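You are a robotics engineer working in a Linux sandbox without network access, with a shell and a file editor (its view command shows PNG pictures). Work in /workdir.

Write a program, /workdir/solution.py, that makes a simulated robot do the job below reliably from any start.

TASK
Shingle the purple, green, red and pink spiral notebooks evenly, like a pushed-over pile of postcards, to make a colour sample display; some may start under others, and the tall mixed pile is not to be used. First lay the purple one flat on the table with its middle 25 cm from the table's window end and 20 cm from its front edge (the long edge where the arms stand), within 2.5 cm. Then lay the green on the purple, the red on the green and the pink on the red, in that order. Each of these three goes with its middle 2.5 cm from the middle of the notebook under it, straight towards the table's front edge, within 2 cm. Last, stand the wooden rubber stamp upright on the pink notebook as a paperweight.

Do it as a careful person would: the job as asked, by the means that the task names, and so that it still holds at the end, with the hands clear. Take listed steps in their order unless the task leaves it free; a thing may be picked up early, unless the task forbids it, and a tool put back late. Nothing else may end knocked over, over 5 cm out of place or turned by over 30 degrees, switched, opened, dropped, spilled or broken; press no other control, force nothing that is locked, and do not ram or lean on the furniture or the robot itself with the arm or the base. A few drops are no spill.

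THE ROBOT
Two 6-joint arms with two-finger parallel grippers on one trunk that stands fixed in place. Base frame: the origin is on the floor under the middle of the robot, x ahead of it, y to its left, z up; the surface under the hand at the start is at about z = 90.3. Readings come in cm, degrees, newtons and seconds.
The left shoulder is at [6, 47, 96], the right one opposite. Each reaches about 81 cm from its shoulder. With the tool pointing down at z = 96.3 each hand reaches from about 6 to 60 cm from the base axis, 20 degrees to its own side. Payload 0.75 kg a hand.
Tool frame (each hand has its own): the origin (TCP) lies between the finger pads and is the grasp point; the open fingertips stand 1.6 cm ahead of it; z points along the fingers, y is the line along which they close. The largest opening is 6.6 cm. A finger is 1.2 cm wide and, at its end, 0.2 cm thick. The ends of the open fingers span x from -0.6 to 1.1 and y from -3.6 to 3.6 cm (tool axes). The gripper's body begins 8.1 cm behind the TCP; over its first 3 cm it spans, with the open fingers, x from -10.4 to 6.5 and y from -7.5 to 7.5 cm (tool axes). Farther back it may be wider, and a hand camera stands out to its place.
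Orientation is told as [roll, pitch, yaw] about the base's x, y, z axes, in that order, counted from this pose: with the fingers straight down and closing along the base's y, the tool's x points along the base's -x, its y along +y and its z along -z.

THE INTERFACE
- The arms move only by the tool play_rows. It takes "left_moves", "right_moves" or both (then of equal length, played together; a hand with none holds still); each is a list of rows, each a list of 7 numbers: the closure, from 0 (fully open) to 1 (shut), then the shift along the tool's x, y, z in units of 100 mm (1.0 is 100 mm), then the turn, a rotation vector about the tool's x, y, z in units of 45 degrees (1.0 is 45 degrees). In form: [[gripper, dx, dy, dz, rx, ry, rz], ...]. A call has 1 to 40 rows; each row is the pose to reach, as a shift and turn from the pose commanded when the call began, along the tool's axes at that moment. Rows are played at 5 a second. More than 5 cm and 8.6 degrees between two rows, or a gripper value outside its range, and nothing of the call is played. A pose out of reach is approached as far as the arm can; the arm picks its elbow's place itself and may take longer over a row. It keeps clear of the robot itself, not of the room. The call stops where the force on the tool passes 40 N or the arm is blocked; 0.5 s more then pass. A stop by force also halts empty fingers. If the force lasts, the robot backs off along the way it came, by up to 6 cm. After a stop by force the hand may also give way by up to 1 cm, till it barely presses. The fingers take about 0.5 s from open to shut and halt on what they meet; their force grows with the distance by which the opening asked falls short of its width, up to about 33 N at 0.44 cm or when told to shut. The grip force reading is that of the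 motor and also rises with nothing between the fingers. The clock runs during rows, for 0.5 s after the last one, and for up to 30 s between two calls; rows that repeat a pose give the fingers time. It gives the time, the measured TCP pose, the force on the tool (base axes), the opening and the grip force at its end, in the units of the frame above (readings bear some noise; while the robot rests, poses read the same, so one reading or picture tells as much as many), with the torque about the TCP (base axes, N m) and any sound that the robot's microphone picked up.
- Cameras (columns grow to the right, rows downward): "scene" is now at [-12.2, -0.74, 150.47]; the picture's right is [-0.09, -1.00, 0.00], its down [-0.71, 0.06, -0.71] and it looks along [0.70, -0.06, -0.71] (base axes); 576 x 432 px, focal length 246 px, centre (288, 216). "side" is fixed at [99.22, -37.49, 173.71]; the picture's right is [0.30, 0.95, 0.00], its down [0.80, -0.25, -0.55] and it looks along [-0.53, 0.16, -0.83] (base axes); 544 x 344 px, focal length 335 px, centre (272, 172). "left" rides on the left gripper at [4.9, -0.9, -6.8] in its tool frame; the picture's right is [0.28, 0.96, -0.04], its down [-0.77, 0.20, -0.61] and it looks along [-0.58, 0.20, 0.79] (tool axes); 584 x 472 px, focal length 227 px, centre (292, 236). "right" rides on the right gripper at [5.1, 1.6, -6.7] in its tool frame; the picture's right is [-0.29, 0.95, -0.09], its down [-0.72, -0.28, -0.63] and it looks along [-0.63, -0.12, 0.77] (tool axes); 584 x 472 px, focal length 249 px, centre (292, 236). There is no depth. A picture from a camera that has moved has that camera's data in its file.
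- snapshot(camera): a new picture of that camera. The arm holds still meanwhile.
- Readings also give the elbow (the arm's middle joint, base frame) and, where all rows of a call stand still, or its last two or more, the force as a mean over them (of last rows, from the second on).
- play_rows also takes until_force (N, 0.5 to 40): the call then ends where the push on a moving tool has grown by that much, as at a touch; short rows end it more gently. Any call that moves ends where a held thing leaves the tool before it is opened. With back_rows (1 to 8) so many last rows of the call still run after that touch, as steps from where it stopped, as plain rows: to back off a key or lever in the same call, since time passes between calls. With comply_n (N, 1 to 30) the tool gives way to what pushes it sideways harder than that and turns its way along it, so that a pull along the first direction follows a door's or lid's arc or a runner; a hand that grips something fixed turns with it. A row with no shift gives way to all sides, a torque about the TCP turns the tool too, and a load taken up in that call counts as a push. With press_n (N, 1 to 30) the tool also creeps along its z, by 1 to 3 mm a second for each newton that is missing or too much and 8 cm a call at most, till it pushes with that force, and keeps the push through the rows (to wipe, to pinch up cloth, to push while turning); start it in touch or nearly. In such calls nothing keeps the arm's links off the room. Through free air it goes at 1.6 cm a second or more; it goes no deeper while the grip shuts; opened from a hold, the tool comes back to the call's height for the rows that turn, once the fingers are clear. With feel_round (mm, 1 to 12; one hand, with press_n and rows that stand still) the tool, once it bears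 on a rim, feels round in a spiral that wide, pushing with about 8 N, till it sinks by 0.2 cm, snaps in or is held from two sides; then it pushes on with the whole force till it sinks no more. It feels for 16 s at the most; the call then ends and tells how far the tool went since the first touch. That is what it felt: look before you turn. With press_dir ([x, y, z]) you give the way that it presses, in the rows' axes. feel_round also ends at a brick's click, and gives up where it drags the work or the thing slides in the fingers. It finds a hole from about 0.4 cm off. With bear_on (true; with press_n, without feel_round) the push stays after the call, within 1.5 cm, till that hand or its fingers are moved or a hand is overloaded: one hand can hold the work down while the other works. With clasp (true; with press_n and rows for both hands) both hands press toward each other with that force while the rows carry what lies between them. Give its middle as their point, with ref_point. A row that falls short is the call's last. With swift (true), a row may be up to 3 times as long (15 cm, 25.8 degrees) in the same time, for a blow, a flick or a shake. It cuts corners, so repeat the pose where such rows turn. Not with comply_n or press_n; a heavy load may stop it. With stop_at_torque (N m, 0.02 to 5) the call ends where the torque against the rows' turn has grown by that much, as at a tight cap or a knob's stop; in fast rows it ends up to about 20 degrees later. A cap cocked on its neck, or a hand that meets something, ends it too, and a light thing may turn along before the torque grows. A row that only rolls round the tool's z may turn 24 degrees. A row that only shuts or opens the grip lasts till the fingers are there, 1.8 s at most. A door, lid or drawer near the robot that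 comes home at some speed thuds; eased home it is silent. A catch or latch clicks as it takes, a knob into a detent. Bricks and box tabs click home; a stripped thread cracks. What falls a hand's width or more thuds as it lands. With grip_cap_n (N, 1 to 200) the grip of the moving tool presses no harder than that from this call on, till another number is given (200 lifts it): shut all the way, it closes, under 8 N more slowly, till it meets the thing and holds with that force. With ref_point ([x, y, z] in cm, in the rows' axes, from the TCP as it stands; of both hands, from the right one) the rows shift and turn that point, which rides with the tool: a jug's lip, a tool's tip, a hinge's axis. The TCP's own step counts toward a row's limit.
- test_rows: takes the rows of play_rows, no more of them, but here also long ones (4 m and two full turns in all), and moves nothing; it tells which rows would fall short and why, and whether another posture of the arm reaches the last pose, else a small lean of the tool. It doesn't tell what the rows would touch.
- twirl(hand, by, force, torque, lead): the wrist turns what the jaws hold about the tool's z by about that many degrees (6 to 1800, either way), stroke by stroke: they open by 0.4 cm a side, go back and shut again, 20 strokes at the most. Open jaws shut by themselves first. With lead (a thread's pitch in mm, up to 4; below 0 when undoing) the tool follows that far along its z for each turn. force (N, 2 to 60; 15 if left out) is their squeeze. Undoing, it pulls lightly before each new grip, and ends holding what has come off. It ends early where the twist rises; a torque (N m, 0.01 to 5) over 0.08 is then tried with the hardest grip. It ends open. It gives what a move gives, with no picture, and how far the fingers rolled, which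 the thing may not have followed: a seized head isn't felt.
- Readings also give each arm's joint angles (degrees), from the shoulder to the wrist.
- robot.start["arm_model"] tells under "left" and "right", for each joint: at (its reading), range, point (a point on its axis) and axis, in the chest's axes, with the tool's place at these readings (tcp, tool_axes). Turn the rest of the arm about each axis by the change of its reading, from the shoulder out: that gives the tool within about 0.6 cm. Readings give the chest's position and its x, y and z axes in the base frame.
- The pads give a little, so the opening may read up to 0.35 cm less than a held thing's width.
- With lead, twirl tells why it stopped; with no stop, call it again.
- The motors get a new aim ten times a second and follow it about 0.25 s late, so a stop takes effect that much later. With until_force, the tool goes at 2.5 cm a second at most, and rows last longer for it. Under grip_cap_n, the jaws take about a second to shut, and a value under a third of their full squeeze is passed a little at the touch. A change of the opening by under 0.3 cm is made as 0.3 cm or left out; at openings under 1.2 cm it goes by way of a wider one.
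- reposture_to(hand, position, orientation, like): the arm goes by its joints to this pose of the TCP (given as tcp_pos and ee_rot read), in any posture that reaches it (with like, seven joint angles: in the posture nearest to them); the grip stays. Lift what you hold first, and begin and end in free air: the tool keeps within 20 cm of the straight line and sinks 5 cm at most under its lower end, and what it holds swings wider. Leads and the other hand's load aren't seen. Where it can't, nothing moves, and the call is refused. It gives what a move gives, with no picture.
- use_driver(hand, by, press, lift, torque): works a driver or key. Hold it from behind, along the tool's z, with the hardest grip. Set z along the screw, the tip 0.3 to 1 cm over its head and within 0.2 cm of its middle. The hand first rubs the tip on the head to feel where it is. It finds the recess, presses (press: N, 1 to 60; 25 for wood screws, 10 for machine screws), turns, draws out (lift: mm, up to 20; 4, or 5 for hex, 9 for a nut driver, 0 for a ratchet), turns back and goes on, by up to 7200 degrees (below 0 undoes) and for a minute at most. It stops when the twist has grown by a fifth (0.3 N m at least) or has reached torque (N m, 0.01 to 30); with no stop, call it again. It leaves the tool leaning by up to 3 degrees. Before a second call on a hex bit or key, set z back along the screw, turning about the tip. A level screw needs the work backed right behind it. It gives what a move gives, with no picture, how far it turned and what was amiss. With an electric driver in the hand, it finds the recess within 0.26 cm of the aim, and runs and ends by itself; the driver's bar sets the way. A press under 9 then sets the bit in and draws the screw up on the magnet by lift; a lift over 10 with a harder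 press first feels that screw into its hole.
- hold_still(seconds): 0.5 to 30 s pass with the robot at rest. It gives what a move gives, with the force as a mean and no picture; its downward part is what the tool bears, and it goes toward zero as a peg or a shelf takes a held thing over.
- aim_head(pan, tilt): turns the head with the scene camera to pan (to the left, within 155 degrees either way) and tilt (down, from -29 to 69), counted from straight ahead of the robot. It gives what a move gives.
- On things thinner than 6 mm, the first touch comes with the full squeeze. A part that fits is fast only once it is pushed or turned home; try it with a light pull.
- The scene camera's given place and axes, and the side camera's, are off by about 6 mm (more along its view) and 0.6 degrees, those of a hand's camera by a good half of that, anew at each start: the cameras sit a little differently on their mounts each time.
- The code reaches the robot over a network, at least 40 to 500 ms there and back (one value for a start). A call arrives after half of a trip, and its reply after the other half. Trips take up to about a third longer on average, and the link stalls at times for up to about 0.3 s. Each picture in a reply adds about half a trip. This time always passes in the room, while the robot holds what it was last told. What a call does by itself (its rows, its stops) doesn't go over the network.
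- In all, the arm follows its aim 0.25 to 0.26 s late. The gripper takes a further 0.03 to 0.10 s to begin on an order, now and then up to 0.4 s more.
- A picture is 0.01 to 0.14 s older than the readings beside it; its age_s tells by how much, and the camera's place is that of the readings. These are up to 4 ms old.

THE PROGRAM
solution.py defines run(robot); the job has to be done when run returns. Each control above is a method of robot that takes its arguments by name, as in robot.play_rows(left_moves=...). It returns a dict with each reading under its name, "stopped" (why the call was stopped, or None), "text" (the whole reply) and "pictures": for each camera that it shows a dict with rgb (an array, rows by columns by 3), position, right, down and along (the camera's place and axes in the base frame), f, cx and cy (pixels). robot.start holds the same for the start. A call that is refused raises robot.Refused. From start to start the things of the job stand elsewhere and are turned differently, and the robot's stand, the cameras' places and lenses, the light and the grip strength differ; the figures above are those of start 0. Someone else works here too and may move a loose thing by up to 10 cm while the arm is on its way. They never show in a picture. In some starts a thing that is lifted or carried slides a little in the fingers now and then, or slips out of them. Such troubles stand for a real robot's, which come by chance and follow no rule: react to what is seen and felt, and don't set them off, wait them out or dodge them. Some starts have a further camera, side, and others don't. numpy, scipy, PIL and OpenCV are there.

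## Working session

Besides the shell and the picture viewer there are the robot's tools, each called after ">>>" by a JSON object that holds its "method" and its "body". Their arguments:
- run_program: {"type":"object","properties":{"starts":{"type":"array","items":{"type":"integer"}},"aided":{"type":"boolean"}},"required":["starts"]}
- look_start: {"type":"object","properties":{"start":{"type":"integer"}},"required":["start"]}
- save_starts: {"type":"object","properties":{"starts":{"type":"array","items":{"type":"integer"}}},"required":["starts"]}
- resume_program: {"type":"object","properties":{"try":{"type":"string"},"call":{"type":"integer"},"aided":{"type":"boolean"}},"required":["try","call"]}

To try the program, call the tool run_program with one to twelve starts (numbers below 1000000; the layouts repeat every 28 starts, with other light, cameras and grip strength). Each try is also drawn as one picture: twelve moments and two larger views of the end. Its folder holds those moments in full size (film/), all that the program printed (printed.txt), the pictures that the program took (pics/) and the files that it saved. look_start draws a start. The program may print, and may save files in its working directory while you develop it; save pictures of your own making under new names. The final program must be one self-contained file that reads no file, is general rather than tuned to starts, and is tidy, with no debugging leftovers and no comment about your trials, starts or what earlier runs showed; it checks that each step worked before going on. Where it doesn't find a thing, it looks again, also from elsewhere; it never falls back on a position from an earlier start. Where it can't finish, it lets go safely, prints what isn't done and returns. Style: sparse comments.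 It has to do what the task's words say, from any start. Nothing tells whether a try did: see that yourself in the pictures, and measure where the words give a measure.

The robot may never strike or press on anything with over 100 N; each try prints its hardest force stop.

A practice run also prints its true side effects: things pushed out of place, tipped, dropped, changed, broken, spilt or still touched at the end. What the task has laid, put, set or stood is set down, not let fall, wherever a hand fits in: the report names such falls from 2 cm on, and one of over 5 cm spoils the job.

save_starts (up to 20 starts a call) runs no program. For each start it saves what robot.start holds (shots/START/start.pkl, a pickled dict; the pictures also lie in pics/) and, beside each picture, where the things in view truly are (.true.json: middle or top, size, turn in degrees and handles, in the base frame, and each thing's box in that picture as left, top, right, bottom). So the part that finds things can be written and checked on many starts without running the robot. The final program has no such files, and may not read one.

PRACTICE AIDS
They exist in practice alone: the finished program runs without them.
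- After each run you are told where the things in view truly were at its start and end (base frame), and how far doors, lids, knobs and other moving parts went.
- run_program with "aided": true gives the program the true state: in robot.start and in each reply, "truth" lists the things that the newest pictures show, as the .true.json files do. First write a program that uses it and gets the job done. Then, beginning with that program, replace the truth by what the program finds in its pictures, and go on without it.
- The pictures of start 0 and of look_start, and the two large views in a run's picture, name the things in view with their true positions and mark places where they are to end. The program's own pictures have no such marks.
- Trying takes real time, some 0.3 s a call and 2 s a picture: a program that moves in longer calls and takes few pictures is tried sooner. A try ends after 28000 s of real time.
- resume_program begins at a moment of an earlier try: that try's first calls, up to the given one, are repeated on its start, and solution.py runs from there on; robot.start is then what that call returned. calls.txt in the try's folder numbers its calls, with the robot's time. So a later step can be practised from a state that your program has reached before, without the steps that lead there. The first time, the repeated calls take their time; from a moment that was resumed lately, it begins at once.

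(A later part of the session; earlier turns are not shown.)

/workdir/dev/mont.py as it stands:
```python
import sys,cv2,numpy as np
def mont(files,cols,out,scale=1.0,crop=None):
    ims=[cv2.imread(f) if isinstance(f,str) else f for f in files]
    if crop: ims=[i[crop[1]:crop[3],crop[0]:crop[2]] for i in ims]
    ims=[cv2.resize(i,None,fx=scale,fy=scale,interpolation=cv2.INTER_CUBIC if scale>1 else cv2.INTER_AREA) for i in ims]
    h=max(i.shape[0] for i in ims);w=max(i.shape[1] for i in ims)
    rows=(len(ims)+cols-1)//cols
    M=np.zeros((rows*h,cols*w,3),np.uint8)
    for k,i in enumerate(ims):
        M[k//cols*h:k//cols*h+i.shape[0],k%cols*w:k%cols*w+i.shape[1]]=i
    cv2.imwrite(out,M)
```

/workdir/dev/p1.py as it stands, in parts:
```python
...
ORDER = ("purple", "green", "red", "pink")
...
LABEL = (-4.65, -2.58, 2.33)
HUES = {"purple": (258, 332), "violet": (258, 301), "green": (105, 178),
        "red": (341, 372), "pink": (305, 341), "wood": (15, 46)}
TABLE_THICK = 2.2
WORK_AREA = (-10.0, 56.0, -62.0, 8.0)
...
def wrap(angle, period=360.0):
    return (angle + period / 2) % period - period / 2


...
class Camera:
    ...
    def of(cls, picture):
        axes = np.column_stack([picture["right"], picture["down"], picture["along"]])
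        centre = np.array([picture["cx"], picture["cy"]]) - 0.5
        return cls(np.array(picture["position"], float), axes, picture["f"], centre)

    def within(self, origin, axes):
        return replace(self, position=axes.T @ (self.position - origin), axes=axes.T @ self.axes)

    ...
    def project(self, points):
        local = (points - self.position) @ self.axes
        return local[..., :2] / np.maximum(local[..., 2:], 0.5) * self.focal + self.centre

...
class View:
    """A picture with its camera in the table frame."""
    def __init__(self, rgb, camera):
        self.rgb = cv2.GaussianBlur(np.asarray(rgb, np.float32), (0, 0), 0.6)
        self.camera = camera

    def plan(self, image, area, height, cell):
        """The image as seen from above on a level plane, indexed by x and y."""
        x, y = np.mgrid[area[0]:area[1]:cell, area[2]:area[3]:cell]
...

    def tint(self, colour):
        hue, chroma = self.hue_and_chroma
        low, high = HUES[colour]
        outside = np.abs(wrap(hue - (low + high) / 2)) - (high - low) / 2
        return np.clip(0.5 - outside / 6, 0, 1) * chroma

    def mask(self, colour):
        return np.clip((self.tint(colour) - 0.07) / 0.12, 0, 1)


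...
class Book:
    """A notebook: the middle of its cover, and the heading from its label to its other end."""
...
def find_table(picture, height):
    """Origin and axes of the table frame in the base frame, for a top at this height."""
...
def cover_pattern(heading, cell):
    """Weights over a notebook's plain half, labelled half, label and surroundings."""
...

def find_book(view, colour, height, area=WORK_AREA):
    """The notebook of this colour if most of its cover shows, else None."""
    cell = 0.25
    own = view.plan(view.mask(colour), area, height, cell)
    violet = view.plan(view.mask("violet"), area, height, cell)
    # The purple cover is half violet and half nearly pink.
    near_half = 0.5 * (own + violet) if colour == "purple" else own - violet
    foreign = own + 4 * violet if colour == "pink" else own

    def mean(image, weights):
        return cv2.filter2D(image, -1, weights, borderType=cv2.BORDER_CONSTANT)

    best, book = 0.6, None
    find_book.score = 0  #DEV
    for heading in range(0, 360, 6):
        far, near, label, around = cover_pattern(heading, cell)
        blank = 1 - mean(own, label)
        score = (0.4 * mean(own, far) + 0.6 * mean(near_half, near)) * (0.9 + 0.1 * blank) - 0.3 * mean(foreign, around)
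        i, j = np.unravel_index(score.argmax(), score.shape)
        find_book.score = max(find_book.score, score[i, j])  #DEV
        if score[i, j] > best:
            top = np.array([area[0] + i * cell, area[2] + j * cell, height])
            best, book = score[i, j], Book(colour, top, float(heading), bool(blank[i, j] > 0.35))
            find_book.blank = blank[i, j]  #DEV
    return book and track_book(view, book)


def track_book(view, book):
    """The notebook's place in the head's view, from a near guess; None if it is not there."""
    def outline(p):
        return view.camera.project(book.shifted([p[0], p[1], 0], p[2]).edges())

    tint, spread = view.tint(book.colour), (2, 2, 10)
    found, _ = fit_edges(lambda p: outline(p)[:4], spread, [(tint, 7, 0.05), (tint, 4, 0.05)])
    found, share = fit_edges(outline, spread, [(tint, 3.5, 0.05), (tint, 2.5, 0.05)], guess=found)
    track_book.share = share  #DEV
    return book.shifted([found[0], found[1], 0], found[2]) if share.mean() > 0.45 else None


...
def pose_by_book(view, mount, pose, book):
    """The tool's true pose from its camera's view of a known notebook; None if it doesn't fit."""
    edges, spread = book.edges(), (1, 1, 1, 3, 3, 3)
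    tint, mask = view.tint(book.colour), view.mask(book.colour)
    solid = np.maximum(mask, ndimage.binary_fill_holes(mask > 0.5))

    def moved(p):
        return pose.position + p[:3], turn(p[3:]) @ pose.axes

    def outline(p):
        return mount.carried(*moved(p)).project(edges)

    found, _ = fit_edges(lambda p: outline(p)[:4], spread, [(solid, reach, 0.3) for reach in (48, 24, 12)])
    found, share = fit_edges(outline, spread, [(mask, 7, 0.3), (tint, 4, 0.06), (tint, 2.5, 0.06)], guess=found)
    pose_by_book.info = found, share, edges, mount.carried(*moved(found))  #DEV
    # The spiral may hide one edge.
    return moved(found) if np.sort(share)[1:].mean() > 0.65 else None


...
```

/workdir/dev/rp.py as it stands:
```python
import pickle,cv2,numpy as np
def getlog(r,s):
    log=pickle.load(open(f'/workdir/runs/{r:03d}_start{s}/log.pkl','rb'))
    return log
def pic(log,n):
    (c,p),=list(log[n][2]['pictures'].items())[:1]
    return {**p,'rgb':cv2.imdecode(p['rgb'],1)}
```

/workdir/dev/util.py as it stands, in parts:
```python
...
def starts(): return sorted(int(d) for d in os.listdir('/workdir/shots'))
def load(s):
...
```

```bash
cd /workdir/dev && python3 - <<'E'
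import re
s=open('p1.py').read()
s=s.replace('''HUES = {"purple": (258, 332), "violet": (258, 301), "green": (105, 178),
        "red": (341, 372), "pink": (305, 341), "wood": (15, 46)}''','''HUES = {"purple": (258, 332), "violet": (258, 301), "green": (105, 178),
        "red": (342, 373), "pink": (305, 342), "wood": (15, 46)}''')
s=s.replace('''        self.camera = camera

    def plan''','''        self.camera = camera
        self.hues = dict(HUES)

    def plan''')
s=s.replace('''    def tint(self, colour):
        hue, chroma = self.hue_and_chroma
        low, high = HUES[colour]''','''    def attune(self, book):
        """Draw the line between pink and red by the hue that this notebook shows."""
        if book.colour not in ("pink", "red"):
            return
        hue, chroma = self.hue_and_chroma
        corners = self.camera.project(book.edges()[:4, 0]).astype(np.int32)
        inside = cv2.fillConvexPoly(np.zeros_like(hue), corners, 1.0)
        shades = wrap(hue[inside * chroma > 0.25] - 342)
        shades = shades[abs(shades) < 30]
        if len(shades) > 50:
            line = 342 + np.median(shades) + (11 if book.colour == "pink" else -11)
            self.hues.update(pink=(305, line), red=(line, 373))

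    def tint(self, colour):
        hue, chroma = self.hue_and_chroma
        low, high = self.hues[colour]''')
s=s.replace('''    tint, spread = view.tint(book.colour), (2, 2, 10)''','''    view.attune(book)
    tint, spread = view.tint(book.colour), (2, 2, 10)''')
s=s.replace('''    edges, spread = book.edges(), (1, 1, 1, 3, 3, 3)''','''    view.attune(book)
    edges, spread = book.edges(), (1, 1, 1, 3, 3, 3)''')
open('p1.py','w').write(s)
E
cat > t22.py <<'E'
from p2 import *
from rp import *
import glob,re,sys,time
from multiprocessing import Pool
np.set_printoptions(precision=2,suppress=True,linewidth=220)
def one(d):
    cv2.setNumThreads(1)
    r,s=map(int,re.findall(r'\d+',d));log=getlog(r,s);fr=find_table(pic(log,4),90.);out=[]
    for l in open(d+'/notes.txt'):
        m=re.match(r'(\d+) \d+s (locate|stamp \[)',l)
        if m and 'scene' in log[int(m[1])][2]['pictures']:
            p=pic(log,int(m[1]));v=View(p['rgb'],Camera.of(p).within(*fr));sc=[];t=time.process_time()
            for c in ORDER:
                b=find_book(v,c,1.6);sc.append('%2.0f%s'%(100*find_book.score,'*' if b else ' '))
            out.append(' '.join(sc))
    return f'{s:3d} '+' | '.join(out)
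for l in Pool(4).map(one,sorted(glob.glob(sys.argv[1]))): print(l)
E
nproc; time python3 t22.py '../runs/00[789]*'
```

```text
2
  0 88*  0  78* 47  | 86* 81* 78* 51  | 19  90* 78* 30  | 34   0  79* 79*
  1 86*  0  79* 51  | 86* 92* 79* 52  |  8  90* 79* 31  |  7   0  80* 79* |  8   0  30  79*
  2 90*  0  82* 50  | 88* 93* 82* 51 
  3 90*  0  82* 47  | 89* 94* 83* 49  | 12  92* 82* 25 
  4 84*  0  78* 48  | 84* 86* 78* 52  |  0  85* 79*  1  | 54   0  74* 76* | 50   0  27  73*
 10 88*  0  82* 46  | 88* 90* 82* 46  | 18  90* 82* 29  | 52  17  83* 77* | 48  17  28  73*
  5 92* 15  87* 46  | 93* 92* 88* 46  | 14  91* 88* 27  | 57  24  89* 82* | 52  24  29  77*
  6 86*  0  81* 48  | 90* 93* 80* 48  | 23  93* 81* 35  | 40   2  83* 80* | 25   3  28  76*
  7 82*  0  77* 53  | 83* 84* 77* 52  | 13  85* 77* 27  | 54   0  76* 74* | 53   0  34  73*
  8 89*  0  86* 46  | 90* 92* 86* 46  | 22  91* 86* 32  | 58  21  87* 82* | 50  28  30  75*
  9 90*  0  81* 49 
real	1m8.616s
user	2m8.858s
sys	0m0.636s
```

```bash
cd /workdir/dev && python3 - <<'E'
s=open('p1.py').read()
a=s.index('def find_book');b=s.index('def track_book')
s=s[:a]+'''def find_book(view, colour, height):
    """The notebook of this colour if most of its cover shows, else None."""
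    cell = 0.34
    own = view.plan(view.mask(colour), WORK_AREA, height, cell)
    violet = view.plan(view.mask("violet"), WORK_AREA, height, cell)
    # The purple cover is half violet and half nearly pink.
    near_half = 0.2 * own + 0.8 * violet if colour == "purple" else own
    foreign = own + 4 * violet if colour == "pink" else own

    def mean(image, weights):
        return np.maximum(cv2.filter2D(image, -1, weights, borderType=cv2.BORDER_CONSTANT), 0)

    best, book = 0.55, None
    find_book.score = 0  #DEV
    for heading in range(0, 360, 8):
        far, near, label, around = cover_pattern(heading, cell)
        blank = 1 - mean(own, label)
        score = np.sqrt(mean(own, far) * mean(near_half, near)) * (0.9 + 0.1 * blank) - 0.3 * mean(foreign, around)
        i, j = np.unravel_index(score.argmax(), score.shape)
        find_book.score = max(find_book.score, score[i, j])  #DEV
        if score[i, j] > best:
            top = np.array([WORK_AREA[0] + i * cell, WORK_AREA[2] + j * cell, height])
            best, book = score[i, j], Book(colour, top, float(heading), bool(blank[i, j] > 0.35))
    return book and track_book(view, book)


'''+s[b:]
s=s.replace("range(0, 360, 8)","range(0, 360, 9)")
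open('p1.py','w').write(s)
E
time python3 t22.py '../runs/00[789]*'; cat t9.py
```

```text
  0 86*  0  78* 50  | 85* 82* 77* 55  | 12  89* 78* 28  | 21   0  79* 78*
  1 81*  0  77* 53  | 80* 92* 77* 55  |  4  89* 77* 20  |  3   0  80* 79* |  4   0  27  79*
  2 86*  0  80* 53  | 86* 91* 79* 54 
  3 85*  0  81* 50  | 87* 92* 81* 52  |  6  92* 81* 14 
  4 82*  0  78* 51  | 82* 86* 78* 55  |  0  84* 78*  1  | 31   0  74* 75* | 27   0  24  72*
 10 87*  0  81* 45  | 86* 90* 81* 47  | 11  89* 81* 24  | 29   9  81* 76* | 25   9  25  73*
  5 91* 15  87* 43  | 91* 92* 87* 44  |  9  89* 87* 17  | 34  14  88* 82* | 29  14  21  76*
  6 80*  0  79* 50  | 87* 92* 79* 51  | 19  91* 79* 29  | 25   1  81* 80* | 17   2  22  76*
  7 80*  0  77* 57  | 82* 84* 77* 54  |  7  83* 77* 18  | 31   0  75* 74* | 30   0  30  73*
  8 88*  0  85* 46  | 89* 92* 85* 46  | 14  90* 85* 31  | 35  11  86* 82* | 27  20  30  75*
  9 88*  0  80* 49 
from p1 import *
from util import *
import time
np.set_printoptions(precision=2,suppress=True,linewidth=220)
A=[]
for s in starts():
    d,tr=load(s);p=d['pictures']['scene'];t=time.time()
    try: fr=find_table(p,90.)
    except Trouble as e: print(s,e);continue
    v=View(p['rgb'],Camera.of(p).within(*fr))
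    B=[];sc=[]
    for c in ORDER: B.append(find_book(v,c,1.6));sc.append(find_book.score)
    rs=[rise_by_size(v,[b]) for b in B if b];r=np.mean(rs)
    def meas(h):
        fr=find_table(p,h);v=View(p['rgb'],Camera.of(p).within(*fr));b=track_book(v,B[0]) if B[0] else None
        return b.top[:2]-[12,-38.05] if b else np.full(2,np.nan)
    e=np.r_[meas(90.),meas(90+r),meas(tr['corner'][2])];A.append(np.r_[e,90+r-tr['corner'][2]])
    print(s,fr[0]-tr['corner'],'%.1f'%np.degrees(np.cross(tr['u'],fr[1][:,0])[2]),np.array(sc),np.array(rs)+90-tr['corner'][2],e,[round(b.heading,1) for b in B if b],'%.1f'%(time.time()-t))
print(np.nanmean(A,0),np.nanstd(A,0))
real	0m31.262s
user	0m57.606s
sys	0m0.237s
```

```bash
cd /workdir/dev && python3 - <<'E'
s=open('p1.py').read()
s=s.replace('''    near_half = 0.2 * own + 0.8 * violet if colour == "purple" else own
    foreign = own + 4 * violet if colour == "pink" else own
''','''    far_half, near_half = (own, 0.2 * own + 0.8 * violet) if colour == "purple" else (own - 2 * violet,) * 2
''')
s=s.replace("np.sqrt(mean(own, far) * mean(near_half, near)) * (0.9 + 0.1 * blank) - 0.3 * mean(foreign, around)","np.sqrt(mean(far_half, far) * mean(near_half, near)) * (0.9 + 0.1 * blank) - 0.3 * mean(own, around)")
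open('p1.py','w').write(s)
E
time python3 t22.py '../runs/00[789]*'; cat > t23.py <<'E'
from p1 import *
from util import *
from multiprocessing import Pool
def one(s):
    cv2.setNumThreads(1)
    d,tr=load(s);p=d['pictures']['scene']
    try: fr=find_table(p,tr['corner'][2])
    except Trouble as e: return f'{s} {e}'
    v=View(p['rgb'],Camera.of(p).within(*fr));sc=[]
    for c in ORDER: b=find_book(v,c,1.6);sc.append('%2.0f%s'%(100*find_book.score,'*' if b else ' '))
    return f'{s}: '+''.join(sc)
print(' | '.join(Pool(2).map(one,starts())))
E
python3 t23.py
```

```text
  0 86*  0  78* 61  | 85* 82* 77* 63  | 12  89* 78* 28  | 21   0  79* 78*
  1 81*  0  77* 62  | 80* 92* 77* 62  |  4  89* 77* 20  |  3   0  80* 79* |  4   0  27  79*
  2 86*  0  80* 63  | 86* 91* 79* 62 
  3 85*  0  81* 62  | 87* 92* 81* 61  |  6  92* 81* 14 
  4 82*  0  78* 63  | 82* 86* 78* 63  |  0  84* 78*  1  | 31   0  74* 75* | 27   0  24  72*
 10 87*  0  81* 57  | 86* 90* 81* 58  | 11  89* 81* 24  | 29   9  81* 76* | 25   9  25  73*
  5 91* 15  87* 55  | 91* 92* 87* 56  |  9  89* 87* 16  | 34  14  88* 83* | 29  14  21  77*
  6 80*  0  79* 61  | 87* 92* 79* 61  | 19  91* 79* 30  | 25   1  81* 80* | 17   2  22  76*
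  7 80*  0  77* 64  | 82* 84* 77* 62  |  7  83* 77* 18  | 31   0  75* 74* | 30   0  30  73*
  8 88*  0  85* 59  | 89* 92* 85* 60  | 14  90* 85* 31  | 35  11  86* 82* | 27  20  30  75*
  9 88*  0  80* 61 
0: 86* 0 76*61  | 1: 85* 0 79*61  | 2: 87* 0 82*62  | 3: 86* 0 80*62  | 4: 84* 0 80*62  | 5: 91*16 87*53  | 6: 83* 0 81*62  | 7: 67* 0 77*51  | 8: 89* 0 89*57  | 9: 85* 0 80*62  | 10: 86* 0 81*58  | 11: 86* 0 87*52  | 12: 87* 0 79*61  | 13: 86* 0 84*62  | 14: 85* 0 78*63  | 15: 84* 0 80*63  | 16: 86* 0 89*38  | 17: 76* 0 79*59  | 18: 89* 0 81*60  | 19: 84* 0 82*53  | 20: 81* 0 84*63  | 21: 85* 1 81*63  | 22: 87* 0 84*61  | 23: 78* 0 73*53  | 24: 83* 0 77*62  | 25: 87* 0 81*63  | 26: 84* 0 83*61  | 27: 86* 0 81*61  | 28: 83* 0 76*63  | 57: 82* 0 80*63  | 86: 88* 0 82*60  | 115: 87* 0 80*60  | 144: 82* 0 77*57  | 1013: 86* 0 82*63  | 2022: 90* 0 88*57  | 3031: 82* 0 79*63  | 40040: 86* 0 82*61  | 50049: 86* 0 82*62  | 600058: 84* 0 82*61  | 700067: 85* 0 81*61 
real	0m31.213s
user	0m57.125s
sys	0m0.286s
```

```bash
cd /workdir/dev && python3 - <<'E'
s=open('p1.py').read()
s=s.replace('''    far_half, near_half = (own, 0.2 * own + 0.8 * violet) if colour == "purple" else (own - 2 * violet,) * 2
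''','''    near_half = 0.2 * own + 0.8 * violet if colour == "purple" else own - violet
    foreign = own + 8 * violet if colour == "pink" else own
''')
s=s.replace("np.sqrt(mean(far_half, far) * mean(near_half, near)) * (0.9 + 0.1 * blank) - 0.3 * mean(own, around)","(0.4 * mean(own, far) + 0.6 * mean(near_half, near)) * (0.9 + 0.1 * blank) - 0.3 * mean(foreign, around)")
s=s.replace("return np.maximum(cv2.filter2D(image, -1, weights, borderType=cv2.BORDER_CONSTANT), 0)","return cv2.filter2D(image, -1, weights, borderType=cv2.BORDER_CONSTANT)")
s=s.replace("best, book = 0.55, None","best, book = 0.58, None")
open('p1.py','w').write(s)
E
python3 t22.py '../runs/00[789]*'; python3 t23.py
```

```text
  0 86*  0  78* 46  | 84* 82* 78* 51  | 19  89* 78* 32  | 32   0  79* 78*
  1 80*  0  78* 50  | 79* 92* 78* 53  |  6  89* 78* 32  |  5   0  80* 79* |  6   0  32  79*
  2 85*  0  80* 49  | 85* 92* 80* 50 
  3 85*  0  81* 47  | 87* 92* 81* 48  |  9  91* 81* 26 
  4 81*  0  78* 48  | 81* 86* 78* 52  |  0  84* 78*  1  | 38   0  74* 75* | 37   0  30  73*
 10 87*  0  81* 45  | 86* 90* 81* 46  | 18  89* 81* 31  | 38  16  81* 76* | 38  16  30  73*
  5 91* 15  86* 44  | 91* 92* 87* 45  | 12  89* 87* 27  | 41  24  88* 82* | 38  24  31  75*
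  6 79*  0  79* 46  | 87* 92* 79* 47  | 22  91* 79* 37  | 35   2  82* 80* | 20   3  30  76*
  7 80*  0  77* 53  | 82* 84* 77* 51  | 12  83* 77* 28  | 38   0  75* 74* | 37   0  35  73*
  8 87*  0  85* 45  | 88* 92* 85* 46  | 21  90* 85* 34  | 41  19  86* 82* | 39  30  32  75*
  9 87*  0  80* 46 
0: 86* 0 77*47  | 1: 84* 0 79*47  | 2: 86* 0 82*48  | 3: 85* 0 81*47  | 4: 84* 0 80*50  | 5: 91*16 87*38  | 6: 83* 0 81*46  | 7: 70* 0 78*39  | 8: 88* 0 89*44  | 9: 84* 0 80*46  | 10: 86* 0 81*45  | 11: 86* 0 87*37  | 12: 86* 0 80*45  | 13: 86* 0 84*47  | 14: 84* 0 79*47  | 15: 83* 0 80*51  | 16: 86* 0 89*29  | 17: 76* 0 79*45  | 18: 88* 1 81*46  | 19: 84* 0 82*38  | 20: 81* 0 84*50  | 21: 85* 1 81*48  | 22: 86* 0 84*44  | 23: 78* 0 75*42  | 24: 82* 0 78*47  | 25: 86* 0 81*48  | 26: 83* 0 83*45  | 27: 85* 0 81*45  | 28: 83* 0 78*50  | 57: 81* 0 80*48  | 86: 87* 0 83*45  | 115: 86* 0 80*45  | 144: 81* 0 78*44  | 1013: 85* 0 82*48  | 2022: 89* 0 88*45  | 3031: 82* 0 79*49  | 40040: 85* 0 83*46  | 50049: 85* 0 82*45  | 600058: 84* 0 82*46  | 700067: 84* 0 81*47 
```

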